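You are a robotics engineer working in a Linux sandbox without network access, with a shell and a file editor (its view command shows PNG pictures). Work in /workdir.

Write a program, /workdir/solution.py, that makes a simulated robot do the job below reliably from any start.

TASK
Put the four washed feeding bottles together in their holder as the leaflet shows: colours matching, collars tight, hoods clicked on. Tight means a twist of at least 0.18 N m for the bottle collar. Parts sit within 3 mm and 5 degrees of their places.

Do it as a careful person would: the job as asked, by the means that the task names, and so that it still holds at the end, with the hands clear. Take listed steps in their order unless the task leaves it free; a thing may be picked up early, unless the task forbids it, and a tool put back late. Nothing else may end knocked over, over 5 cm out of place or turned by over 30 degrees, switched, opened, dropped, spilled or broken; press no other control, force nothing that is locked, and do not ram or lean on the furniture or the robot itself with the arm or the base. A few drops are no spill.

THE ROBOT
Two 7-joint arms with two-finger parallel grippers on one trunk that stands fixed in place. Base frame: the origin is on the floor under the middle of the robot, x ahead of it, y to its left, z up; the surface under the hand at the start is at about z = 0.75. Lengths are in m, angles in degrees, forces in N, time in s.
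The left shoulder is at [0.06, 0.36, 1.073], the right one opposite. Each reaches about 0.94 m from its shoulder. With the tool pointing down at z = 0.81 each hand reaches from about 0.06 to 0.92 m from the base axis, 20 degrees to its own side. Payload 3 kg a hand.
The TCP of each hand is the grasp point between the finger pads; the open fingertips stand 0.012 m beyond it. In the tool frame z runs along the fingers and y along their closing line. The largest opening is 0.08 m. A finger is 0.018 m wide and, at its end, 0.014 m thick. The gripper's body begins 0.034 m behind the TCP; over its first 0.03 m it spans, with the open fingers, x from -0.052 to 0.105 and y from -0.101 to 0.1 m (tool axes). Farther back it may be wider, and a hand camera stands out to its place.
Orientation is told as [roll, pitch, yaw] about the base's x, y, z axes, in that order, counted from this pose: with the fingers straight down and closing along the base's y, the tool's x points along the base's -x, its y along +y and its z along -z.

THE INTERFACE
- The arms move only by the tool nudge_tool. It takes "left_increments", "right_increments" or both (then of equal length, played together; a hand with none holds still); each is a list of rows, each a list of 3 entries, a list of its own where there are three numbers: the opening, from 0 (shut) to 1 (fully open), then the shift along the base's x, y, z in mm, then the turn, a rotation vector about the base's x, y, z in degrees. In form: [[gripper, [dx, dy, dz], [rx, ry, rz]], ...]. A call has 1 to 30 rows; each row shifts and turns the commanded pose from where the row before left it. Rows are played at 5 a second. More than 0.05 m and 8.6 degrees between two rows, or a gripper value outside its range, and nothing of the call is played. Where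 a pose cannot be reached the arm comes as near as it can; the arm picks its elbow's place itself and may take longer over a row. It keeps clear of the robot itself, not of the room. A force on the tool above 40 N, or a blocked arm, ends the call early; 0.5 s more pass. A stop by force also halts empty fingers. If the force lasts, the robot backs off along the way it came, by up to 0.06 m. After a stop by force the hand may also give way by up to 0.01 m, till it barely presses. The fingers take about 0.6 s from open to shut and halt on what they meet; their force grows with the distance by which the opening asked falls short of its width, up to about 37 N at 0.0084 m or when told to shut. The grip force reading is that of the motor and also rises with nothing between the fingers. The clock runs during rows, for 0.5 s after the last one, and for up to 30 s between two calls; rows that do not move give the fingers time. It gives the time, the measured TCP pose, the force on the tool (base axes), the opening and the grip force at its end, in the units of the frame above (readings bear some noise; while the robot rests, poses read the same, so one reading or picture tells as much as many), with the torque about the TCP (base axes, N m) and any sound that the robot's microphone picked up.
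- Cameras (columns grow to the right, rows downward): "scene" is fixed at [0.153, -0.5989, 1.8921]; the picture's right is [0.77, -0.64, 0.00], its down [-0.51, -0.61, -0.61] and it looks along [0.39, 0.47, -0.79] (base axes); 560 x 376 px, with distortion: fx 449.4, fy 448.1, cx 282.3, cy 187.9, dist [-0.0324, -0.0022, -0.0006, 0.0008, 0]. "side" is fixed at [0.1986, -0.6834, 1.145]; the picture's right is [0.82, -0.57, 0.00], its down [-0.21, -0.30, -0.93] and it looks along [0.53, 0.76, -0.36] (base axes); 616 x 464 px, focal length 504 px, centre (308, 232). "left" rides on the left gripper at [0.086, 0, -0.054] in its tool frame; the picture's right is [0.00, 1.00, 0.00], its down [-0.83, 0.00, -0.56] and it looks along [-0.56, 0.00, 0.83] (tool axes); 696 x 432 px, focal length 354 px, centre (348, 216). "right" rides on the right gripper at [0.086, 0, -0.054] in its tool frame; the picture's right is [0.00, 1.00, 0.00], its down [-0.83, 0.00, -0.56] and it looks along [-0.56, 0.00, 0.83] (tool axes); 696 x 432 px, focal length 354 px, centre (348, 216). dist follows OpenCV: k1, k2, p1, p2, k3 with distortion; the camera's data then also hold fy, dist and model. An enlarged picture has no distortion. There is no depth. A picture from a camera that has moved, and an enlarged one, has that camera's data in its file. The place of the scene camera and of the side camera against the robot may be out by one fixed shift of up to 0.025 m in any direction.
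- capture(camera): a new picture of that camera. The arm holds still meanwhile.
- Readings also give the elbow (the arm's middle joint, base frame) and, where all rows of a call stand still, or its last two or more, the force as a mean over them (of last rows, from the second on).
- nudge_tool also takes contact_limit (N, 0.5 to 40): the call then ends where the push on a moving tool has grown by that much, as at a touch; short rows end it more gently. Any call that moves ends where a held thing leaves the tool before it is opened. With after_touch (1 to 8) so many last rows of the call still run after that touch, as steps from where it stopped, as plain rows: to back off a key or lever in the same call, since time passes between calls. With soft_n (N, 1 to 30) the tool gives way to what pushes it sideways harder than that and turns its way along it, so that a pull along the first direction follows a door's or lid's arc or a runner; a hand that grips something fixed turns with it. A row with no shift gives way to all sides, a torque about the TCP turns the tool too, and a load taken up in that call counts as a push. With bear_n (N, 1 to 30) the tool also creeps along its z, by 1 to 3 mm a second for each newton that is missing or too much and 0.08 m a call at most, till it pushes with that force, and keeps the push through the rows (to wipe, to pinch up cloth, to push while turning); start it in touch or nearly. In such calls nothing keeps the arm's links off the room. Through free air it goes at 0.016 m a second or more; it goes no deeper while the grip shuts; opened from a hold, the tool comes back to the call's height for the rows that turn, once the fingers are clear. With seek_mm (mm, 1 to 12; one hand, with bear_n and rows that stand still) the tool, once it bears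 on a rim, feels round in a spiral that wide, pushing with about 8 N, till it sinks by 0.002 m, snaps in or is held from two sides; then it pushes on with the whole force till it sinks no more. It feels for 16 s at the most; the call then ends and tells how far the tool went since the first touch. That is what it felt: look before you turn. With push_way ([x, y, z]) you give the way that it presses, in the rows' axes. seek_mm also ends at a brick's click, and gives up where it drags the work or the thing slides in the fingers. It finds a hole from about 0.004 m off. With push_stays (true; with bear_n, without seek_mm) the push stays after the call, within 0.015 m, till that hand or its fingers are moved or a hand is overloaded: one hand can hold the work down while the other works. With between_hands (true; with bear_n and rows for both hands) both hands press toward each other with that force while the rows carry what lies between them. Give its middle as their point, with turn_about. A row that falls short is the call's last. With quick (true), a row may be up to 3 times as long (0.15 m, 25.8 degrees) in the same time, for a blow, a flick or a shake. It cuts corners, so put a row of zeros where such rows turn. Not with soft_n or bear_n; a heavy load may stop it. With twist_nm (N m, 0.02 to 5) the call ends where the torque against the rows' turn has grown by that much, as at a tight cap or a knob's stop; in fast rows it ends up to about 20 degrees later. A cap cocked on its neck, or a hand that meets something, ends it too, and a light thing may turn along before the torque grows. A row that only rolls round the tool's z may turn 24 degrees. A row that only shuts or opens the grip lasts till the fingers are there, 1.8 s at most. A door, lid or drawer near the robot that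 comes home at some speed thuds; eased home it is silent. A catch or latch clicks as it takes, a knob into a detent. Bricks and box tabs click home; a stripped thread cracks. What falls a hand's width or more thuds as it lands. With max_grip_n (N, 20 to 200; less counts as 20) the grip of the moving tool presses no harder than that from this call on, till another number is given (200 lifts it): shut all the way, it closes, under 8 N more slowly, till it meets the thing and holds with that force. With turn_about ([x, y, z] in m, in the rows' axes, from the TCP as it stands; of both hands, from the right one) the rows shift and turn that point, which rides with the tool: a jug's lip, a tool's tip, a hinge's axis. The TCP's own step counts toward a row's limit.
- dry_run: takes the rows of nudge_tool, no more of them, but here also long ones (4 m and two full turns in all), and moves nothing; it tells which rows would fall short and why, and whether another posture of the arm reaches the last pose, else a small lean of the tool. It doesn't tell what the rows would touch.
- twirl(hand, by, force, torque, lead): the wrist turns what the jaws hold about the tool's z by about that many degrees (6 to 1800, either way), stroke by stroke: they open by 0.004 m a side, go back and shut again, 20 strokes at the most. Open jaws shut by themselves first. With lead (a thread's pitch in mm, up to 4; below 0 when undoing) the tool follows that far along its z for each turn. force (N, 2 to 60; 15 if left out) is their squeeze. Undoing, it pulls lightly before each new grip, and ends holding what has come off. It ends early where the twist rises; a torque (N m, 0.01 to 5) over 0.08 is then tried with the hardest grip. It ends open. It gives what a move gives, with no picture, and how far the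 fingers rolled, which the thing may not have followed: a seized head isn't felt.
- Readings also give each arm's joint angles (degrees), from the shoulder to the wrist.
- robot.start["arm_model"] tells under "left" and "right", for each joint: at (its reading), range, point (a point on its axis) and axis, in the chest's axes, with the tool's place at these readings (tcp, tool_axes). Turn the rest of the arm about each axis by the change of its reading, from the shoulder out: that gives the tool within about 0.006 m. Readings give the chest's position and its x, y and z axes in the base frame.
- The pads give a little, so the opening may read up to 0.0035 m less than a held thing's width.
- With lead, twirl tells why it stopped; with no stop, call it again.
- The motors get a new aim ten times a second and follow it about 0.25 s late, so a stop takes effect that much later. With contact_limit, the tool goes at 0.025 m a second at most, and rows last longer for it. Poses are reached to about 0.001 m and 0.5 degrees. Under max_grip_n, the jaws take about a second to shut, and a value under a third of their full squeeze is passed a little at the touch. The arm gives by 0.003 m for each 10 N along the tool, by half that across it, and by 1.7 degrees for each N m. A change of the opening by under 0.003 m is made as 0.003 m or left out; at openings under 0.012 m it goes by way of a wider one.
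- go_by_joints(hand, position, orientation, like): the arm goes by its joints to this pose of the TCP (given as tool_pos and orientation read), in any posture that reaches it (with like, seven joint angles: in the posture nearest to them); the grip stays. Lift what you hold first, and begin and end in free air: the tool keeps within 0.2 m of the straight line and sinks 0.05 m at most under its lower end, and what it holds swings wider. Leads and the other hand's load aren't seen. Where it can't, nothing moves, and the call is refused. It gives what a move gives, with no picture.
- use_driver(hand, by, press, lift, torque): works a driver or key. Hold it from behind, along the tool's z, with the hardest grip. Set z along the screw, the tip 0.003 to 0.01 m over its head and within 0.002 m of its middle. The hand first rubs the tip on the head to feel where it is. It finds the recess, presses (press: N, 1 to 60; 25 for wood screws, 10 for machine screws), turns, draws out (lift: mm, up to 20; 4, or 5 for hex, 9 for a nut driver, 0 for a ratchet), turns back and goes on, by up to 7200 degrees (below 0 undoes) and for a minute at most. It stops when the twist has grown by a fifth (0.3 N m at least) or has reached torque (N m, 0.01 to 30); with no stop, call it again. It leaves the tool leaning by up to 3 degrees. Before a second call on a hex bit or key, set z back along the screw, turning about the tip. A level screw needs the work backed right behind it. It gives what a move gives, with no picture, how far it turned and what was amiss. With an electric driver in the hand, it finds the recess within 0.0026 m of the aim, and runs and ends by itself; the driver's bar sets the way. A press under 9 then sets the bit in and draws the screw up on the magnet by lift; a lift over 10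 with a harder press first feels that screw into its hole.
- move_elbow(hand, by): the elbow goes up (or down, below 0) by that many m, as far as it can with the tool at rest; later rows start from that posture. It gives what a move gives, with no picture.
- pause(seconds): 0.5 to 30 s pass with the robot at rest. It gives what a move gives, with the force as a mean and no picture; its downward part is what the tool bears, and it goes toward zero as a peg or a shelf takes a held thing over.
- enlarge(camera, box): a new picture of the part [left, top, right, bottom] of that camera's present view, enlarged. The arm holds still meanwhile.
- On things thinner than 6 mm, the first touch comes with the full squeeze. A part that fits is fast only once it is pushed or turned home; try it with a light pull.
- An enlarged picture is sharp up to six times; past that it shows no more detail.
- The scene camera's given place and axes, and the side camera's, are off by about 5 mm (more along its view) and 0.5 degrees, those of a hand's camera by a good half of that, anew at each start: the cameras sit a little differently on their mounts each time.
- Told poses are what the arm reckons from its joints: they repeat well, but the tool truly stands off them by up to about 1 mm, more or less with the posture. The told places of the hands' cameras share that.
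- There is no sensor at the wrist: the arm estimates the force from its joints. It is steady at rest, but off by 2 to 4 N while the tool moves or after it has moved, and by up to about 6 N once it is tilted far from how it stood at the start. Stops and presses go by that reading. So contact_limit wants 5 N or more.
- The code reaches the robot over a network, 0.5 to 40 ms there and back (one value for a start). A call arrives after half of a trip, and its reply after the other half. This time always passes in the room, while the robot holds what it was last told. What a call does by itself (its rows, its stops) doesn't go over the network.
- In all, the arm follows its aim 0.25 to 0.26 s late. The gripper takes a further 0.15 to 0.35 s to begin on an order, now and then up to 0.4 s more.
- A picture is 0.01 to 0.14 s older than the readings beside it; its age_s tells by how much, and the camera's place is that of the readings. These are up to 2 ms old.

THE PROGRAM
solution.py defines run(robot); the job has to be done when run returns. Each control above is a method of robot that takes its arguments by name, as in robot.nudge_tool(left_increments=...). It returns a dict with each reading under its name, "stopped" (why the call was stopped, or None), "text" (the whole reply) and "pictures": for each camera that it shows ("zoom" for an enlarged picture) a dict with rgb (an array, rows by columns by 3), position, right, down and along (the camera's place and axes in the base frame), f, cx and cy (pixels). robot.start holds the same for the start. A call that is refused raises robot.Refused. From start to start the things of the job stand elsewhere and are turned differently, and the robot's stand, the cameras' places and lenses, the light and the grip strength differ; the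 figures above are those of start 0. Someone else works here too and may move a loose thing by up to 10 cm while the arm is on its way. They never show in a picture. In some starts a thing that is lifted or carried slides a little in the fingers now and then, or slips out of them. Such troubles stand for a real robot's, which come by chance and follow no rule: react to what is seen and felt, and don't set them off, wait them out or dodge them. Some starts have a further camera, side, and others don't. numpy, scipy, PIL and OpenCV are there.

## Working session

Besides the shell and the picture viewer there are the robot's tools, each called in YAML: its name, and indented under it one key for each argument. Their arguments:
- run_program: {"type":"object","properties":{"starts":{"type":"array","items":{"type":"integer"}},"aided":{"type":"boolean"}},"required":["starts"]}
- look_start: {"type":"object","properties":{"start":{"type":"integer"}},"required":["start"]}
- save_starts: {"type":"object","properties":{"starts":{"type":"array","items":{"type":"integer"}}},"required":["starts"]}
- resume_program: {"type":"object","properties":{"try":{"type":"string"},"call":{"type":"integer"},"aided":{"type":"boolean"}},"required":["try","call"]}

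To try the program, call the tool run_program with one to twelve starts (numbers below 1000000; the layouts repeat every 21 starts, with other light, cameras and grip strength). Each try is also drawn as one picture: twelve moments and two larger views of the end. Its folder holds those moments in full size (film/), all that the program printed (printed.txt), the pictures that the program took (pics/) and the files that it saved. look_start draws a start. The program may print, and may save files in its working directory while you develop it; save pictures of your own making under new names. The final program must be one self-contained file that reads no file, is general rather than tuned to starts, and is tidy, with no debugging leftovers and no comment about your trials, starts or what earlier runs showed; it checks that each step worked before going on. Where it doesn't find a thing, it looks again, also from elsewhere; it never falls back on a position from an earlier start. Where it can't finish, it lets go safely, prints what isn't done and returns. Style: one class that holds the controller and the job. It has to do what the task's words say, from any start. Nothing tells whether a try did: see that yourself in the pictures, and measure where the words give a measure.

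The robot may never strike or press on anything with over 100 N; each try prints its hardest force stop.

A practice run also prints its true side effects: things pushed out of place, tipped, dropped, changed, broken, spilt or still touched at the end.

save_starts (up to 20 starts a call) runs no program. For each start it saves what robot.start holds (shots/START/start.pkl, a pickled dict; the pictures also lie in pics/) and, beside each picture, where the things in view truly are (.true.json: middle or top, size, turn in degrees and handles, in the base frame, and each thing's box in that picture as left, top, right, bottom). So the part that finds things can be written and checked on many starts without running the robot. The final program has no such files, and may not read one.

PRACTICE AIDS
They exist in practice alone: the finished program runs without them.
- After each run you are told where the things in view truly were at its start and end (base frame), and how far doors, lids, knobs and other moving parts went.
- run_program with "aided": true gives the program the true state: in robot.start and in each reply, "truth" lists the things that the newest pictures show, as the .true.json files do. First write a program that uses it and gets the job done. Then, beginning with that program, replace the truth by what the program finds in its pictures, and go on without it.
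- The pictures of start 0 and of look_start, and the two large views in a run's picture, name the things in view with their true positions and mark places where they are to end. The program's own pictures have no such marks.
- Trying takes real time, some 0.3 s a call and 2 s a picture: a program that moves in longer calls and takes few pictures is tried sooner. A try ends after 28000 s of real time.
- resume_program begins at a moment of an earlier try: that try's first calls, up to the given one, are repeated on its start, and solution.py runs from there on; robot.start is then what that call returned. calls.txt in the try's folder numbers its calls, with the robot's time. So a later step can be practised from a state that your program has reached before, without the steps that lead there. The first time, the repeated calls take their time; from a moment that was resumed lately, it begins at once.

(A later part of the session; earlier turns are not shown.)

run_program:
  starts: [6,9,12,109,11]
  aided: true

```text
start 6: the program ran to its end; ended at 329 s after 167 calls; force stops 1, the hardest at 40 N; side effects: none; picture: runs/039_start6/film.png
truly, at the start (base frame, m): bottle holder middle [0.582, -0.021, 0.767], turned -70.0 degrees; feeding bottle middle [0.526, 0.368, 0.814], turned 54.0 degrees; vent tube middle [0.451, 0.218, 0.77], turned -136.0 degrees; rubber teat middle [0.415, -0.238, 0.777], turned -90.0 degrees; feeding bottle middle [0.421, 0.321, 0.814], turned -93.0 degrees; vent tube middle [0.55, 0.257, 0.77], turned 97.0 degrees; rubber teat middle [0.534, -0.474, 0.769], turned 115.0 degrees; feeding bottle middle [0.684, 0.382, 0.814], turned -40.0 degrees; vent tube middle [0.544, 0.181, 0.768], turned 179.0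 degrees; rubber teat middle [0.415, -0.397, 0.777], turned -85.0 degrees; feeding bottle middle [0.495, 0.293, 0.814], turned -90.0 degrees; vent tube middle [0.706, 0.258, 0.791], turned -64.0 degrees; rubber teat middle [0.687, -0.244, 0.777], turned -1.0 degrees; bottle collar middle [0.676, -0.463, 0.764], turned -93.0 degrees; bottle hood middle [0.655, -0.398, 0.781], turned -90.0 degrees; bottle collar middle [0.709, -0.323, 0.765], turned 24.0 degrees
truly, at the end (base frame, m): bottle holder middle [0.582, -0.021, 0.767], turned -70.0 degrees; feeding bottle middle [0.526, 0.366, 0.814], turned 54.0 degrees; vent tube middle [0.448, 0.216, 0.77], turned -112.0 degrees; rubber teat middle [0.415, -0.238, 0.777], turned -90.0 degrees; feeding bottle middle [0.422, 0.319, 0.814], turned -92.0 degrees; vent tube middle [0.551, 0.258, 0.77], turned 97.0 degrees; rubber teat middle [0.534, -0.474, 0.769], turned 115.0 degrees; feeding bottle middle [0.684, 0.382, 0.814], turned -39.0 degrees; vent tube middle [0.482, -0.091, 0.762], turned -61.0 degrees; rubber teat middle [0.415, -0.397, 0.777], turned -85.0 degrees; feeding bottle middle [0.496, 0.291, 0.814], turned -90.0 degrees; vent tube middle [0.706, 0.258, 0.791], turned -64.0 degrees; rubber teat middle [0.687, -0.244, 0.777], turned -1.0 degrees; bottle collar middle [0.676, -0.463, 0.764], turned -93.0 degrees; bottle hood middle [0.655, -0.398, 0.781], turned -90.0 degrees; bottle collar middle [0.709, -0.323, 0.765], turned 24.0 degrees
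[56 t110] Setback: the left hand missed the white tube

start 9: the program ran to its end; ended at 473 s after 219 calls; force stops 0; side effects: none; picture: runs/039_start9/film.png
truly, at the start (base frame, m): bottle holder middle [0.73, -0.022, 0.767], turned -95.0 degrees; feeding bottle middle [0.655, 0.292, 0.814], turned -32.0 degrees; vent tube middle [0.749, 0.22, 0.77], turned 39.0 degrees; rubber teat middle [0.565, -0.238, 0.777], turned -90.0 degrees; feeding bottle middle [0.57, 0.283, 0.814], turned -87.0 degrees; vent tube middle [0.654, 0.197, 0.807], turned -87.0 degrees; rubber teat middle [0.645, -0.238, 0.777], turned -90.0 degrees; feeding bottle middle [0.8, 0.34, 0.814], turned 97.0 degrees; vent tube middle [0.55, 0.345, 0.77], turned -166.0 degrees; rubber teat middle [0.681, -0.472, 0.769], turned -132.0 degrees; feeding bottle middle [0.665, 0.376, 0.814], turned 140.0 degrees; vent tube middle [0.906, 0.188, 0.762], turned 77.0 degrees; rubber teat middle [0.854, -0.242, 0.775], turned 136.0 degrees; bottle collar middle [0.645, -0.315, 0.768], turned -90.0 degrees; bottle hood middle [0.828, -0.442, 0.78], turned -131.0 degrees; bottle collar middle [0.835, -0.308, 0.768], turned 1.0 degrees
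truly, at the end (base frame, m): bottle holder middle [0.73, -0.022, 0.767], turned -95.0 degrees; feeding bottle middle [0.655, 0.292, 0.814], turned -32.0 degrees; vent tube middle [0.757, 0.219, 0.77], turned 21.0 degrees; rubber teat middle [0.565, -0.238, 0.777], turned -90.0 degrees; feeding bottle middle [0.57, 0.282, 0.814], turned -87.0 degrees; vent tube middle [0.654, 0.197, 0.807], turned -87.0 degrees; rubber teat middle [0.645, -0.238, 0.777], turned -90.0 degrees; feeding bottle middle [0.8, 0.34, 0.814], turned 97.0 degrees; vent tube middle [0.61, -0.03, 0.762], turned -74.0 degrees; rubber teat middle [0.681, -0.472, 0.769], turned -132.0 degrees; feeding bottle middle [0.664, 0.376, 0.814], turned 140.0 degrees; vent tube middle [0.55, -0.131, 0.762], turned -99.0 degrees; rubber teat middle [0.854, -0.242, 0.775], turned 136.0 degrees; bottle collar middle [0.645, -0.315, 0.768], turned -90.0 degrees; bottle hood middle [0.828, -0.442, 0.78], turned -131.0 degrees; bottle collar middle [0.835, -0.308, 0.768], turned 1.0 degrees
[130 t292] Setback: the tube is not in the left hand

start 12: the program ran to its end; ended at 479 s after 237 calls; force stops 2, the hardest at 40 N; side effects: none; picture: runs/039_start12/film.png
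truly, at the start (base frame, m): bottle holder middle [0.652, 0.082, 0.767], turned -87.0 degrees; feeding bottle middle [0.619, 0.504, 0.814], turned 13.0 degrees; vent tube middle [0.574, 0.417, 0.77], turned -114.0 degrees; rubber teat middle [0.512, -0.141, 0.777], turned -89.0 degrees; feeding bottle middle [0.485, 0.443, 0.814], turned -53.0 degrees; vent tube middle [0.605, 0.344, 0.77], turned -114.0 degrees; rubber teat middle [0.568, -0.143, 0.777], turned -164.0 degrees; feeding bottle middle [0.791, 0.245, 0.806], turned 141.0 degrees; vent tube middle [0.688, 0.308, 0.77], turned 122.0 degrees; rubber teat middle [0.672, -0.14, 0.777], turned -89.0 degrees; feeding bottle middle [0.633, 0.419, 0.814], turned -11.0 degrees; vent tube middle [0.809, 0.497, 0.767], turned -59.0 degrees; rubber teat middle [0.735, -0.115, 0.777], turned 30.0 degrees; bottle collar middle [0.593, -0.217, 0.768], turned -89.0 degrees; bottle hood middle [0.793, -0.336, 0.779], turned 73.0 degrees; bottle collar middle [0.79, -0.245, 0.768], turned -127.0 degrees
truly, at the end (base frame, m): bottle holder middle [0.652, 0.082, 0.767], turned -87.0 degrees; feeding bottle middle [0.619, 0.504, 0.814], turned 13.0 degrees; vent tube middle [0.575, 0.417, 0.77], turned -114.0 degrees; rubber teat middle [0.512, -0.141, 0.777], turned -89.0 degrees; feeding bottle middle [0.485, 0.443, 0.814], turned -53.0 degrees; vent tube middle [0.608, 0.35, 0.77], turned -98.0 degrees; rubber teat middle [0.568, -0.143, 0.777], turned -164.0 degrees; feeding bottle middle [0.791, 0.245, 0.806], turned 141.0 degrees; vent tube middle [0.533, -0.028, 0.762], turned -6.0 degrees; rubber teat middle [0.672, -0.14, 0.777], turned -89.0 degrees; feeding bottle middle [0.633, 0.419, 0.814], turned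 -11.0 degrees; vent tube middle [0.531, 0.116, 0.762], turned -171.0 degrees; rubber teat middle [0.735, -0.115, 0.777], turned 30.0 degrees; bottle collar middle [0.593, -0.217, 0.768], turned -89.0 degrees; bottle hood middle [0.793, -0.336, 0.779], turned 73.0 degrees; bottle collar middle [0.79, -0.245, 0.768], turned -127.0 degrees
[93 t176] Setback: the tube is not in the left hand
[145 t284] Setback: the left hand was stopped in row 2 (left hand): the force on the tool passed its limit at 40 N (the readings a

start 109: the program ran to its end; ended at 338 s after 161 calls; force stops 0; side effects: none; picture: runs/039_start109/film.png
truly, at the start (base frame, m): bottle holder middle [0.529, 0.026, 0.767], turned -73.0 degrees; feeding bottle middle [0.4, 0.441, 0.814], turned -36.0 degrees; vent tube middle [0.578, 0.336, 0.77], turned -15.0 degrees; rubber teat middle [0.415, -0.188, 0.777], turned -90.0 degrees; feeding bottle middle [0.386, 0.297, 0.814], turned 123.0 degrees; vent tube middle [0.468, 0.4, 0.77], turned 52.0 degrees; rubber teat middle [0.384, -0.424, 0.769], turned 19.0 degrees; feeding bottle middle [0.661, 0.392, 0.814], turned -11.0 degrees; vent tube middle [0.476, 0.3, 0.77], turned 114.0 degrees; rubber teat middle [0.584, -0.417, 0.769], turned -94.0 degrees; feeding bottle middle [0.571, 0.412, 0.814], turned -63.0 degrees; vent tube middle [0.632, 0.204, 0.765], turned -163.0 degrees; rubber teat middle [0.818, -0.352, 0.769], turned -16.0 degrees; bottle collar middle [0.495, -0.265, 0.768], turned -90.0 degrees; bottle hood middle [0.655, -0.348, 0.781], turned -90.0 degrees; bottle collar middle [0.663, -0.197, 0.768], turned -158.0 degrees
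truly, at the end (base frame, m): bottle holder middle [0.529, 0.026, 0.767], turned -73.0 degrees; feeding bottle middle [0.4, 0.441, 0.814], turned -35.0 degrees; vent tube middle [0.578, 0.336, 0.77], turned -15.0 degrees; rubber teat middle [0.415, -0.188, 0.777], turned -90.0 degrees; feeding bottle middle [0.386, 0.297, 0.814], turned 123.0 degrees; vent tube middle [0.43, -0.024, 0.762], turned -82.0 degrees; rubber teat middle [0.384, -0.424, 0.769], turned 19.0 degrees; feeding bottle middle [0.661, 0.392, 0.814], turned -11.0 degrees; vent tube middle [0.476, 0.3, 0.77], turned 114.0 degrees; rubber teat middle [0.584, -0.417, 0.769], turned -94.0 degrees; feeding bottle middle [0.571, 0.412, 0.814], turned -63.0 degrees; vent tube middle [0.389, 0.076, 0.762], turned 93.0 degrees; rubber teat middle [0.818, -0.352, 0.769], turned -16.0 degrees; bottle collar middle [0.495, -0.265, 0.768], turned -90.0 degrees; bottle hood middle [0.655, -0.348, 0.781], turned -90.0 degrees; bottle collar middle [0.663, -0.197, 0.768], turned -158.0 degrees

start 11: the program ran to its end; ended at 496 s after 232 calls; force stops 0; side effects: none; picture: runs/039_start11/film.png
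truly, at the start (base frame, m): bottle holder middle [0.641, -0.023, 0.767], turned -80.0 degrees; feeding bottle middle [0.63, 0.306, 0.814], turned -92.0 degrees; vent tube middle [0.42, 0.322, 0.765], turned -94.0 degrees; rubber teat middle [0.425, -0.267, 0.775], turned -99.0 degrees; feeding bottle middle [0.552, 0.27, 0.814], turned 91.0 degrees; vent tube middle [0.459, 0.366, 0.768], turned -93.0 degrees; rubber teat middle [0.601, -0.247, 0.777], turned 118.0 degrees; feeding bottle middle [0.747, 0.319, 0.814], turned 133.0 degrees; vent tube middle [0.663, 0.415, 0.766], turned -54.0 degrees; rubber teat middle [0.626, -0.32, 0.777], turned 61.0 degrees; feeding bottle middle [0.538, 0.341, 0.814], turned -86.0 degrees; vent tube middle [0.687, 0.229, 0.77], turned 143.0 degrees; rubber teat middle [0.741, -0.254, 0.777], turned -98.0 degrees; bottle collar middle [0.583, -0.473, 0.764], turned -97.0 degrees; bottle hood middle [0.868, -0.412, 0.773], turned -34.0 degrees; bottle collar middle [0.715, -0.359, 0.768], turned 111.0 degrees
truly, at the end (base frame, m): bottle holder middle [0.641, -0.023, 0.767], turned -80.0 degrees; feeding bottle middle [0.631, 0.306, 0.814], turned -92.0 degrees; vent tube middle [0.8, 0.086, 0.762], turned -162.0 degrees; rubber teat middle [0.425, -0.267, 0.775], turned -99.0 degrees; feeding bottle middle [0.552, 0.27, 0.814], turned 91.0 degrees; vent tube middle [0.499, -0.032, 0.762], turned 174.0 degrees; rubber teat middle [0.601, -0.247, 0.777], turned 118.0 degrees; feeding bottle middle [0.747, 0.319, 0.814], turned 133.0 degrees; vent tube middle [0.442, 0.067, 0.762], turned 98.0 degrees; rubber teat middle [0.626, -0.32, 0.777], turned 61.0 degrees; feeding bottle middle [0.539, 0.341, 0.814], turned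 -86.0 degrees; vent tube middle [0.686, 0.23, 0.77], turned 143.0 degrees; rubber teat middle [0.741, -0.254, 0.777], turned -98.0 degrees; bottle collar middle [0.583, -0.473, 0.764], turned -97.0 degrees; bottle hood middle [0.868, -0.412, 0.773], turned -34.0 degrees; bottle collar middle [0.715, -0.359, 0.768], turned 111.0 degrees
```

```bash
cd /workdir; for s in 6 9 12 109 11; do echo == $s; grep "take\|seen\|Setback\|lost\|40 N\|left the" runs/039_start$s/log.txt | sed 's/tube.white//;s/w0.009000000000000001 MAKESHIFT//' | cut -c1-170; done
```

```text
== 6
[40 t52]  take left  [479.8 191.6 763.2] t78 q0.70 slant -58  [-0.33  0.92 -0.21] low 0.06
[52 t104]    stop stopped in row 1 (left hand): the force on the tool passed its limit at 40 N (the readings are from after the stop) None [0.4331, 0.2347, 0.8009] F [-4.
[56 t110]    seen  [479.7 191.5 761.9] t76 q0.82 moved [-0.6 -1.1 -0.1]  ERR [2.2 2.3 1.5] tilt 78 tool [1.4, -0.7, 67.6] w 0.0795 0.1
Setback: the left hand missed the white tube
[93 t157]  take left  [545.9 140.9 757.7] t74 q0.62 slant 73  [ 0.34  0.93 -0.1 ] low 0.06
[105 t209]    seen  [544.2 140.7 757.4] t73 q0.74 moved [-1.6 -0.2 -0. ]  ERR [ 6.2 -2.   0.1] tilt 75 tool [11.4, 0.0, -18.0] w 0.0078 35.1
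[118 t226]  take left  [717.3  10.8 753.9] t78 q0.00 slant 90  [ 0. -1. -0.] low 0.06
[128 t254]    seen  [719.3  13.3 754.1] t78 q0.61 moved [1.1 1.  0.1]  ERR [1.  1.6 0.5] tilt 78 tool [-11.8, 0.3, -115.2] w 0.0081 34.7
[141 t270]  take left  [457.9 -70.3 753.9] t78 q0.00 slant -90  [-0.34 -0.94 -0.  ] low 0.06
[154 t312]    seen  [458.2 -71.  754.4] t79 q0.70 moved [-0.5 -0.5  0. ]  ERR [ 7.4 -1.9  0.5] tilt 79 tool [-10.8, -3.6, 155.9] w 0.0078 35.2
== 9
[40 t54]  take left  [559.8 306.5 762.8] t78 q0.58 slant 90  [0.34 0.94 0.  ] low 0.06
[54 t108]    seen  [558.5 305.8 762.8] t78 q0.61 moved [-1.4 -0.7 -0. ]  ERR [-1.3  2.7 -0.7] tilt 76 tool [22.2, -21.3, -12.6] w 0.0085 30.9
[67 t126]  take right  [549.5 -71.8 753.9] t78 q0.00 slant -90  [-0.34  0.94  0.  ] low 0.06
[79 t163]    seen  [545.2 -75.2 754.3] t79 q0.68 moved [-6.2 -3.3 -0.1]  ERR [-6.6 -2.   0.3] tilt 78 tool [10.7, -3.7, 22.2] w 0.0078 30.6
[92 t178]  take right  [582.9   5.8 753.9] t78 q0.00 slant 73  [ 0.34  0.93 -0.1 ] low 0.06
[102 t221]    seen  [583.    5.5 754.3] t79 q0.74 moved [ 0.  -0.3 -0.1]  ERR [ 1.7  3.  -0.6] tilt 82 tool [5.0, 1.6, 36.1] w 0.0078 31.0
[115 t238]  take left  [724.4 251.1 763.2] t78 q0.53 slant 90  [0.34 0.94 0.  ] low 0.06
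[127 t290]    seen  [725.6 252.1 762.8] t77 q0.58 moved [1.3 1.2 0.1]  ERR [-3.7 -2.6  1.8] tilt 77 tool [17.5, -9.8, -163.2] w 0.0082 31.7
[128 t291]    stop stopped in row 4 (left hand): the held thing left the tool None [0.7667, 0.2099, 0.8486] F [-1.1, 0.4, -0.8] w 0.0
[130 t292]    lost tube/None [744.8 261.8 809.8] t73 q0.05 0.0 24.1
Setback: the tube is not in the left hand
[167 t347]  take left  [885.9 223.  754.9] t79 q0.43 slant -90  [-0.34 -0.94 -0.  ] low 0.06
[181 t401]    seen  [885.7 223.  754.7] t79 q0.50 moved [-0.1  0.2  0.2]  ERR [-5.2 -3.3 -4.3] tilt 89 tool [-1.7, -30.1, 14.7] w 0.0082 31.2
[194 t419]  take right  [583.   27.1 753.9] t78 q0.00 slant 90  [0. 1. 0.] low 0.06
[206 t457]    seen  [582.4  27.6 755.1] t80 q0.66 moved [-0.2  1.6  0. ]  ERR [-1.  -0.8  0.5] tilt 79 tool [10.5, -0.1, 55.6] w 0.0082 30.5
== 12
[40 t54]  take left  [842.9 514.3 755. ] t71 q0.64 slant 90  [0. 1. 0.] low 0.06
[56 t112]    seen  [842.9 514.6 754.9] t71 q0.72 moved [0.2 0.2 0. ]  ERR [ 0.9 -2.7  1.3] tilt 71 tool [20.1, 14.9, 127.2] w 0.0081 28.8
[74 t133]  take left  [525.9  49.2 753.9] t78 q0.00 slant -90  [-0.34 -0.94 -0.  ] low 0.06
[85 t168]    stop stopped in row 1 (left hand): the force on the tool passed its limit at 40 N (the readings are from after the stop) None [0.4777, 0.081, 0.7867] F [0.8,
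[86 t170]    seen  [528.7  49.2 754.5] t79 q0.57 moved [ 2.2 -0.8  0.1]  ERR [5.8 4.7 0.6] tilt 78 tool [-10.5, -4.0, -142.0] w 0.0081 29.1
[91 t175]    stop stopped in row 8 (left hand): the held thing left the tool None [0.5289, 0.1297, 0.8232] F [0.3, -0.6, -1.7] w 0.0
[93 t176]    lost tube/None [538.8  70.6 792.8] t79 q0.05 0.0 22.7
Setback: the tube is not in the left hand
[131 t230]  take left  [642.8 327.3 761.9] t78 q0.62 slant -58  [-0.33  0.92 -0.21] low 0.06
[144 t283]    seen  [643.5 327.  761.8] t78 q0.63 moved [ 0.5 -0.9 -0. ]  ERR [-0.8 -9.4  0.5] tilt 78 tool [0.2, -0.1, 88.7] w 0.0065 29.2
[145 t284]    stop stopped in row 2 (left hand): the force on the tool passed its limit at 40 N (the readings are from after the stop) None [0.5844, 0.3499, 0.805] F [0.0
Setback: the left hand was stopped in row 2 (left hand): the force on the tool passed its limit at 40 N (the readings are from after the stop); the commanded pose is now 
[151 t304]    lost tube/None [491.8  51.6 783.7] t78 q0.02 0.0 22.5
[187 t355]  take left  [654.7 284.8 762.9] t78 q0.44 slant -90  [-0.34  0.94  0.  ] low 0.06
[197 t401]    seen  [653.2 283.8 762.5] t78 q0.61 moved [-1.5 -1.3 -0.1]  ERR [-3.6  2.7  3.1] tilt 74 tool [16.9, 10.3, -35.2] w 0.0081 28.6
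[210 t420]  take right  [491.2  51.9 753.9] t78 q0.00 slant 90  [0. 1. 0.] low 0.06
[224 t465]    seen  [487.   51.3 753.9] t78 q0.71 moved [-3.5 -0.6  0.1]  ERR [ 0.3 -0.8  0.5] tilt 79 tool [12.0, 0.0, -176.9] w 0.0081 29.3
== 109
[38 t50]  take left  [437.7 425.6 762.8] t78 q0.72 slant -90  [-0.34 -0.94 -0.  ] low 0.06
[51 t103]    seen  [438.4 426.1 762.3] t77 q0.62 moved [0.5 0.5 0. ]  ERR [-1.2 -3.7  0.3] tilt 77 tool [-19.3, 13.6, 27.5] w 0.0085 30.4
[66 t128]  take left  [423.7 -63.2 753.9] t78 q0.00 slant -90  [-0.34 -0.94 -0.  ] low 0.06
[76 t157]    seen  [421.4 -62.3 754.8] t79 q0.61 moved [-0.4  0.7  0.2]  ERR [ 5.6 -1.7  0.6] tilt 78 tool [-10.5, -3.6, 149.9] w 0.0078 30.7
[89 t175]  take right  [448.7  42.6 753.9] t78 q0.00 slant -90  [-0.34  0.94  0.  ] low 0.06
[100 t206]    seen  [447.8  42.1 754.2] t78 q0.71 moved [-0.9 -1.  -0. ]  ERR [ 3.2 -7.4  0.4] tilt 79 tool [10.6, -3.8, 118.9] w 0.008 31.2
[113 t221]  take left  [619.  243.1 763.4] t86 q0.51 slant 73  [ 0.34  0.93 -0.1 ] low 0.06
[124 t273]    seen  [618.8 242.9 762.2] t84 q0.70 moved [0.3 0.1 0.1]  ERR [-6.8 -1.3 -2.8] tilt 93 tool [-4.2, 11.2, -178.5] w 0.008 30.8
[138 t294]  take left  [637.4  37.3 753.9] t78 q0.00 slant 90  [ 0.34 -0.94 -0.  ] low 0.06
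[148 t321]    seen  [638.8  37.3 754.3] t78 q0.60 moved [3.2 0.4 0.1]  ERR [-5.7 -2.1  0.6] tilt 79 tool [-11.0, 4.3, -150.8] w 0.008 30.6
== 11
[39 t52]  take left  [500.4 366.6 764. ] t81 q0.71 slant 90  [ 0.34 -0.94 -0.  ] low 0.06
[51 t103]    seen  [500.  367.4 763.8] t81 q0.61 moved [-0.4  0.7  0.1]  ERR [ 1.5 -4.5  1.3] tilt 79 tool [-9.7, -0.5, -71.3] w 0.0079 32.7
[64 t121]  take left  [499.9 -72.5 753.9] t78 q0.00 slant -90  [-0.34 -0.94 -0.  ] low 0.06
[74 t151]    seen  [501.  -72.  755.1] t79 q0.58 moved [0.4 0.7 0.2]  ERR [ 9.5 -2.7  0.6] tilt 78 tool [-9.6, -3.5, 157.8] w 0.0079 33.3
[87 t166]  take left  [460.2 -32.5 753.9] t78 q0.00 slant -90  [-0.34  0.94  0.  ] low 0.06
[98 t195]    seen  [459.3 -33.6 754.5] t79 q0.57 moved [-0. -1.  0.]  ERR [-5.9  0.5  0.5] tilt 78 tool [11.8, -0.3, 16.4] w 0.0079 32.6
[111 t210]  take left  [628.1 430.9 753.9] t71 q0.61 slant 90  [0. 1. 0.] low 0.06
[121 t257]    seen  [627.7 430.7 753.8] t71 q0.61 moved [-0.2  0.4  0.1]  ERR [0.8 2.6 0.3] tilt 71 tool [19.4, -3.7, -112.7] w 0.0079 33.3
[135 t278]  take right  [474.   43.2 753.9] t78 q0.00 slant -90  [-0.34  0.94  0.  ] low 0.06
[147 t316]    seen  [472.5  41.9 754.4] t79 q0.66 moved [-2.3 -2.2  0. ]  ERR [-3.2 -6.7  0.4] tilt 78 tool [10.4, -3.9, 74.0] w 0.0079 33.0
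[160 t331]  take right  [536.3  66.5 753.9] t78 q0.00 slant 90  [0. 1. 0.] low 0.06
[170 t354]    seen  [535.8  66.2 754.3] t78 q0.61 moved [-0.7 -0.6  0.1]  ERR [-0.6 -0.1  0.5] tilt 78 tool [11.7, 0.2, 58.9] w 0.0079 32.7
[183 t370]  take left  [462.1 322.2 764.1] t86 q0.63 slant 90  [ 0. -1. -0.] low 0.06
[196 t418]    seen  [461.9 321.6 763.8] t86 q0.60 moved [-0.3 -0.7  0.1]  ERR [1.  0.3 1.9] tilt 85 tool [-5.4, 32.0, -93.4] w 0.0079 33.0
[209 t436]  take left  [777.9  65.7 753.9] t78 q0.00 slant -90  [-0.34 -0.94 -0.  ] low 0.06
[219 t479]    seen  [778.   67.1 754.4] t79 q0.47 moved [-0.5  2.5  0.1]  ERR [-1.4 11.1  0.5] tilt 79 tool [-9.3, -7.7, -84.1] w 0.0079 33.2
```

```bash
cd /workdir && ls dev | head -80 && wc -l src/*.py && cat src/c_planning.py
```

```text
SURVEY_ONLY
_t.py
cal0.py
data.py
e1.py
e10.py
e11.py
e12.py
e13.py
e14.py
e15.py
e16.py
e17.py
e18.py
e2.py
e3.py
e4.py
e5.py
e6.py
e7.py
e8.py
e9.py
ed.py
hard.py
hard2.py
hard3.py
kin.py
logging_tail.py
measure.py
montage.py
rp.py
scn.py
sh.py
sheet.py
sim.py
solution_clean_v1.py
sv
sv.py
svall.py
t.py
t6.py
top.py
truth.py
tubeset.py
vcore.py
vs.py
vt.py
xlib.py
xvis.py
   122 src/a_geometry.py
   626 src/b_vision.py
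     6 src/build.py
   271 src/c_planning.py
   823 src/d_job.py
    11 src/head.py
  1859 total
STEPS = ('bottle', 'tube', 'teat', 'collar', 'hood')
SEATS = {'bottle': 0, 'tube': .046, 'teat': .115, 'collar': .101, 'hood': .1145}     # heights above the ring's foot
THREAD = .0055                              # how far a collar goes down its thread
FLANGE = .067                               # height of a vent tube's flange, on which it pivots when it lies
PARK = np.array([.35, .39, 1.15])           # where the left hand waits, the right one opposite
HOVER = .07                                 # height over a grip from which the hand looks at it
COLLAR_GRIP = .1215                         # TCP height above the ring's foot at which the palm clears the teat
SIDE_POSTURE = np.radians([8, 40, 1, 109, -139, 66, -16])       # of an arm that holds a bottle from the side


def make_grip(low, first, last, width, ask, spare=12):
    """A way to take a part, in mm: how low on its axis the pads may go, the stretch that they bear on, the width
    there, the opening to ask for, and how much wider the fingers open on their way."""
    return Record(low=low * MM, stretch=np.arange(first, last) * MM, width=width * MM, ask=ask * MM, clear=(width + spare) * MM)


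KNOB, STEM, PINCH = make_grip(71, 69, 81, 15, 0), make_grip(28, 0, 60, 8, 0), make_grip(60, 60, 70, 9, 0, 13)
GRIPS = {'ring': [make_grip(5, 0, 24, 58.6, 0)],
         'bottle': [make_grip(low, 10, 87, 50, 0) for low in (74, 24)],
         'tube': [KNOB, STEM],
         'teat': [make_grip(4.6, 3, 17, 25, 21.5)],
         'collar': [make_grip(2.5, 0, 13, 49.2, 0)],
         'hood': [make_grip(8, 0, 27, 48.6, 46.5)]}


def fits(grip, opening):
    """Whether the fingers may have the part at this opening. A soft part may be squashed."""
    return (-np.inf if grip.ask else -5.5 * MM) < opening - grip.width < 5.5 * MM


def make_hold(kind, grip, slant):
    """A way in which a part may sit between the pads: its base point and axis in the tool frame."""
    a = np.array([np.sin(np.radians(slant)), 0, -np.cos(np.radians(slant))])
    return Record(kind=kind, grip=grip, a=a, p=-a * (grip.low + MM * (12 * abs(a[2]) + 9 * abs(a[0]))), makeshift=False)


def makeshift_holds(kind):
    """Holds that serve only to move a part to where it can be taken better."""
    if kind in ('collar', 'hood'):          # by the pads' corners, for a part at arm's length
        for slant in -45, 45:
            hold = make_hold(kind, GRIPS[kind][0], slant)
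            yield hold.grip, hold.p + 6.5 * MM * unit(UP - hold.a[2] * hold.a), hold.a
    if kind == 'tube':                      # by its stem or the faces of its flange; the closing pads swing it into line
        for low, skew in product((0, 22, 38), np.radians([0, 12, -12, 24, -24])):
            grip = make_grip(low, 0, 60, 8, 0, 12 + 2 * abs(np.sin(skew)) * (FLANGE / MM - low))
            for hold in [make_hold(kind, grip, slant) for slant in np.r_[-113:-59:9, 59:114:9]]:
                a = turn(skew * UP) @ hold.a
                yield grip, hold.p + FLANGE * (hold.a - a), a
        for lean, yaw in product(np.radians([0, 6, 12]), np.radians([70, 90, 110, -70, -90, -110])):
            a = heading(yaw) * np.cos(lean) - UP * np.sin(lean)
            yield PINCH, .0195 * UP - a * PINCH.stretch.mean(), a


HOLDS = {kind: [make_hold(kind, grip, slant) for grip in grips for slant in range(-135, 136, 15)]
         + [Record(kind=kind, grip=grip, p=p, a=a, makeshift=True) for grip, p, a in makeshift_holds(kind)]
         for kind, grips in GRIPS.items()}


def hand_balls(opening, hold=None):
    """The hand and what it holds as balls in the tool frame: rows of x, y, z and radius. The pads come first."""
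    half = opening / MM / 2
    balls = [(x, s * (half + y), z, 0) for z in (12, 3, -6) for x in (-9, 0, 9) for y in (0, 14) for s in (1, -1)]
    balls += [(x, s * (half + y), z, 0) for y, z in ((4, -15), (18, -15), (4, -25), (22, -25), (26, -33))
              for x in (-10, 0, 10) for s in (1, -1)]
    for y in np.linspace(-94, 94, 14):
        side = np.interp(abs(y), [60, 94], [22, 16])
        balls += [(x, y, -42, 8) for x in np.linspace(-side, side, 4)]
        balls += [(x, y, z, 8) for x in np.linspace(-side, side, 2 + (abs(y) > 90)) for z in (-58, -75, -92)]
    balls += [(-40, y, z, 12) for y in (-6, 6) for z in (-53, -68, -82)]
    balls += [(91, y, -60, 17) for y in (-6, 6)] + [(74, 0, -69, 8), (58, 0, -77, 8), (42, 0, -86, 8)]
    balls += [(x, y, -125, 28) for x in (-10, 10) for y in (-62, 62)] + [(0, 0, z, 45) for z in (-140, -170, -200, -230)]
    balls = np.array(balls) * MM
    if hold:
        shape = SHAPES[hold.kind]
        heights = np.linspace(0, shape.height, 2 + int(shape.height / shape.radius))
        balls = np.vstack([balls, np.c_[hold.p + np.outer(heights, hold.a), np.full(len(heights), shape.radius)]])
    return balls


def wrist_balls():
    """Balls in the tool frame round all places where the wrist may be."""
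    return np.c_[.12 * heading(np.radians(np.arange(0, 360, 30))) - .207 * UP, np.full(12, .055)]


def placed(balls, p, R):
    """The centres of the balls for rows of tool poses."""
    return p[:, None] + balls[:, :3] @ R.swapaxes(1, 2)


def clearance(centres, radii, things, lifts=(0,)):
    """For rows of balls, raised by each of the lifts: their least distance from the things, up to 3 cm."""
    gap = np.full(len(centres), .03)
    for thing in things:
        near = np.nonzero(gap_to(thing, centres) - radii < .03)
        for lift in lifts:
            np.minimum.at(gap, near[0], gap_to(thing, centres[near] + lift * UP) - radii[near[1]])
    return gap


def headroom(centres, radii, floor):
    """For rows of balls: their least height over the table and the mats."""
    return np.min(centres[..., 2] - radii - floor_under(floor, centres), 1)


def tool_poses(hold, goal, R, floor):
    """Tool poses all round the goal that put the hold onto it, the first nearest to R, with the fingertips kept
    off the table; and how far each was drawn back for that, in the plane between the pads."""
    lying, now = abs(goal.a[2]) < .5, R @ hold.a
    R = turn(lying * (np.arctan2(goal.a[1], goal.a[0]) - np.arctan2(now[1], now[0])) * UP) @ R
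    angles = np.radians(np.r_[0:12, -12:0] * (4 if lying else 15))
    R = turn(np.outer(angles, goal.a)) @ least_turn(R @ hold.a, goal.a) @ R
    p = goal.p - R @ hold.p
    tips = np.vstack([hand_balls(opening)[:12] for opening in (hold.grip.clear, hold.grip.width)])
    back = unit(UP - R[:, 2, 1:2] * R[..., 1])
    raised = np.maximum(2 * MM - headroom(placed(tips, p, R), 0, floor), 0) / np.maximum(back[:, 2], .1)
    return p + raised[:, None] * back, R, raised


def pad_contact(grip, part, p, R):
    """For rows of tool poses: along what length the pads would bear on the part. Their very ends would push a
    lying part out."""
    line = (part.p + np.outer(grip.stretch, part.a) - p[:, None]) @ R
    end = (9.5 if abs(part.a[2]) < .5 else 11.5) * MM
    return MM * np.sum((np.abs(line[..., 0]) < 8.5 * MM) & (-5.5 * MM < line[..., 2]) & (line[..., 2] < end), 1)


def strain(arm, p, R, things, seed=None):
    """For rows of tool poses: a cost that grows near the arm's limits, infinite where the arm can't come down
    to the pose or its wrist meets something."""
    q, reached = inverse(arm, np.vstack([p, p + .12 * UP]), np.vstack([R, R]), seed)
    centres, radii = forearm_balls(arm, q[:len(p)])
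    gap = np.minimum(clearance(centres, radii, things), np.min(centres[..., 2] - radii, 1) - MAT)
    room = np.degrees(np.minimum(q - arm.limits[:, 0] - np.radians(arm.bend - 4) * np.eye(7)[3], arm.limits[:, 1] - q)).min(1)
    folded = np.maximum(.3 - np.min([stretch(arm, p + lift * UP, R) for lift in (0, .1, .2)], 0), 0)
    cost = 8 / room.reshape(2, -1).min(0) + (folded / .02) ** 2 + (6 * MM / np.maximum(gap, MM)) ** 2
    return np.where((gap > 2 * MM) & reached.reshape(2, -1).all(0), cost, np.inf)


def rate(arm, p, R, opening, things, own, floor, seed=None):
    """For rows of tool poses that the hand comes straight down to: their cost, infinite where it can't be done.
    The own things are those that it works on, and may come closer to."""
    balls, cost, lifts = hand_balls(opening), np.full(len(p), np.inf), (0, .01, .022, .036, .052, .07)
    centres, radii = placed(balls, p, R), balls[:, 3]
    gap = np.minimum(clearance(centres, radii, things, lifts), clearance(centres, radii, own, lifts) + 6 * MM)
    gap = np.minimum(gap, 4 * headroom(centres, radii, floor))
    free = gap > 1.2 * MM
    if free.any():
        cost[free] = 10 * MM / gap[free] + strain(arm, p[free], R[free], things + own, seed)
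    return cost


def screened(goal, p, R, things):
    """For rows of tool poses: what share of the goal the camera misses while the hand hovers over the pose."""
    eyes = (p + HOVER * UP + R @ CAMERA)[:, None]
    ways = goal.p + np.outer([.1, .5, .9], goal.a * SHAPES[goal.kind].height) - eyes
    lines = eyes[:, None] + ways[:, :, None] * np.linspace(.05, .9, 14)[:, None]
    blocked = clearance(lines.reshape(-1, 14, 3), np.zeros(14), things).reshape(-1, 3) < 3 * MM
    return np.mean(blocked | (np.sum(unit(ways) * (R @ SIGHT)[:, None], 2) < np.cos(np.radians(29))), 1)


def approaches(arm, holds, goal, things, own, floor, R=DOWNWARD):
    """For each hold: the tool poses all round the goal, and their costs."""
    p, R, raised = (np.array(column) for column in zip(*[tool_poses(hold, goal, R, floor) for hold in holds]))
    tilt, cost = tilt_of(-R[..., 2]), np.full(raised.shape, np.inf)
    fair = (tilt < 78) & (np.linalg.norm(p - arm.point[1], axis=2) < 1)
    for grip in {id(hold.grip): hold.grip for hold in holds}.values():
        rows = fair & np.array([hold.grip is grip for hold in holds])[:, None]
        rows[rows] = (raised[rows] == 0) | (pad_contact(grip, goal, p[rows], R[rows]) > 4.5 * MM)
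        if rows.any():
            cost[rows] = rate(arm, p[rows], R[rows], grip.clear, things, own, floor)
    rows = cost < np.inf
    cost[rows] += 5 * screened(goal, p[rows], R[rows], things) ** 2
    cost += [[2 * hold.makeshift + 2 * (hold.grip is PINCH)] for hold in holds]
    crossing = np.maximum(-arm.side * p[..., 1] - .1, 0)
    crowding = np.maximum(.3 - np.linalg.norm((p - .15 * R[..., 2] - PARK * [1, -arm.side, 1])[..., :2], axis=2), 0)
    return p, R, cost + (tilt / 40) ** 2 + raised / (3 * MM) + crossing / .1 + (crowding / .03) ** 2


def side_poses(stack, angles):
    """Poses of the hand that holds a bottle from the side, coming along these headings (degrees)."""
    R = tool_axes(angles + 180, 87)
    return at_height(stack[1 if len(stack) > 1 else 0].p[:2] - 4 * MM * R[:, :2, 2], stack[0].p[2] + .052), R


def stance(arms, stacks, colour, things, floor):
    """How one hand best holds a bottle from the side while the other turns its collar: the cost, that hand and
    its heading."""
    row = stacks[COLOURS[0]][0].p - stacks[COLOURS[-1]][0].p
    angles = np.degrees(np.arctan2(-row[0], row[1])) + np.array([0., -3, 3, -6, 6])
    side, own, best = side_poses(stacks[colour], angles), sum(stacks.values(), []), (np.inf, None, None)
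    top = np.tile(stacks[colour][0].p + COLLAR_GRIP * UP, (2 * len(angles), 1)), tool_axes(np.r_[angles + 192, angles + 168])
    for hand in SIDE:
        steady, turning = arms[hand], arms[OTHER[hand]]
        cost = strain(turning, *top, []).reshape(2, -1).max(0)
        if cost.min() < np.inf:
            cost += rate(steady, *side, .066, things, own, floor, SIDE_POSTURE)
        if cost.min() < np.inf:
            below, radii = forearm_balls(steady, inverse(steady, *side, SIDE_POSTURE)[0])
            above = forearm_balls(turning, inverse(turning, *top)[0][:len(angles)])[0]
            gap = np.min(np.linalg.norm(below[:, None] - above[:, :, None], axis=3) - radii - radii[:, None], (1, 2))
            cost += (.015 / np.maximum(gap, MM)) ** 2
        if cost.min() < best[0]:
            best = cost.min(), hand, angles[cost.argmin()]
    return best


def plate_outline(rings):
    """Points round the edge of the holder's plate."""
    plate, angle = holder_base(rings), np.linspace(0, 2 * np.pi, 24, endpoint=False)
    circle = .04 * np.c_[np.cos(angle), np.sin(angle), 0 * angle]
    return plate.p + np.vstack([circle + [0, y, 0] for y in np.linspace(-.113, .113, 9)]) @ plate.axes


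def work_room(rings):
    """The space round the holder and in front of it that the hands need, as a box."""
    plate = holder_base(rings)
    return make_box(plate.p - .12 * plate.axes[0], plate.axes, (.22, .22, .1))


def stack_up(ring, kinds):
    """A ring with these parts in their places."""
    return [ring] + [make_part(kind, TINTS.get(kind, ring.colour), ring.p + SEATS[kind] * UP) for kind in kinds]


def holder_shift(arms, rings, loose, fixtures, floor, slid):
    """The least slide and turn of the holder after which both hands can work on every bottle, or None.
    Together with the slide and turn that it has had, they leave it near its place."""
    centre = np.mean([ring.p for ring in rings], 0)
    moves = [(shift, twist * UP) for shift in at_height(grid((0, 0), 4, 1).reshape(-1, 2) / 100, 0)
             for twist in np.radians(np.arange(-20, 21, 4))
             if np.linalg.norm(shift + slid[0]) < .042 and abs(twist + slid[1, 2]) < np.radians(21)]
    moves.sort(key=lambda move: np.hypot(np.linalg.norm(move[0]), .12 * move[1][2]))
    rim, order, best = plate_outline(rings), list(COLOURS), (np.inf, None)
    room = min(8 * MM, clearance(rim[None], np.zeros(len(rim)), loose + fixtures)[0] - MM)
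    for shift, twist in moves:
        path = np.array([centre + s * shift + (rim - centre) @ turn(s * twist).T for s in (.5, 1)])
        if (clearance(path, np.zeros(len(rim)), loose + fixtures).min() < room
                or np.sum(floor_under(floor, path[1]) > TABLE) > np.sum(floor_under(floor, rim) > TABLE)):
            continue
        stacks = {ring.colour: stack_up(make_part('ring', ring.colour, ring.p), ('bottle', 'teat')) for ring in rings}
        shift_parts(sum(stacks.values(), []), shift, twist, centre)
        worst = 0
        for colour in order:
            worst = max(worst, stance(arms, stacks, colour, fixtures, floor)[0])
            if worst >= best[0]:
                order.sort(key=lambda other: other != colour)
                break
        else:
            best = worst, (shift, twist)
            if worst < 2.2:
                break
    return best[1]


def free_spots(floor, things, near, radius):
    """Places of bare table with room for a thing of this radius, the nearest to a point first."""
    room = ndimage.distance_transform_edt(floor.bare)[::10, ::10] * 2 * MM
    points = at_height(floor.xy[::10, ::10][room > radius + .015], TABLE)
    points = points[clearance(points[:, None] + .02 * UP, np.array([radius]), things) > .025]
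    spots = []
    for point in points[np.argsort(np.linalg.norm(points - near, axis=1))]:
        if len(spots) < 14 and all(np.linalg.norm(point - spot) > .05 for spot in spots):
            spots.append(point)
    return spots


def resting(part, spot, tilt, angle):
    """The part as it would rest on the table with its middle over the spot, its top tilted toward a heading."""
    a = heading(np.float64(angle)) * np.sin(np.radians(tilt)) + UP * np.cos(np.radians(tilt))
    base = spot - a * [1, 1, 0] * SHAPES[part.kind].height / 2 + UP * depth_below(part.kind, a)
    return make_part(part.kind, part.colour, base, a)
```

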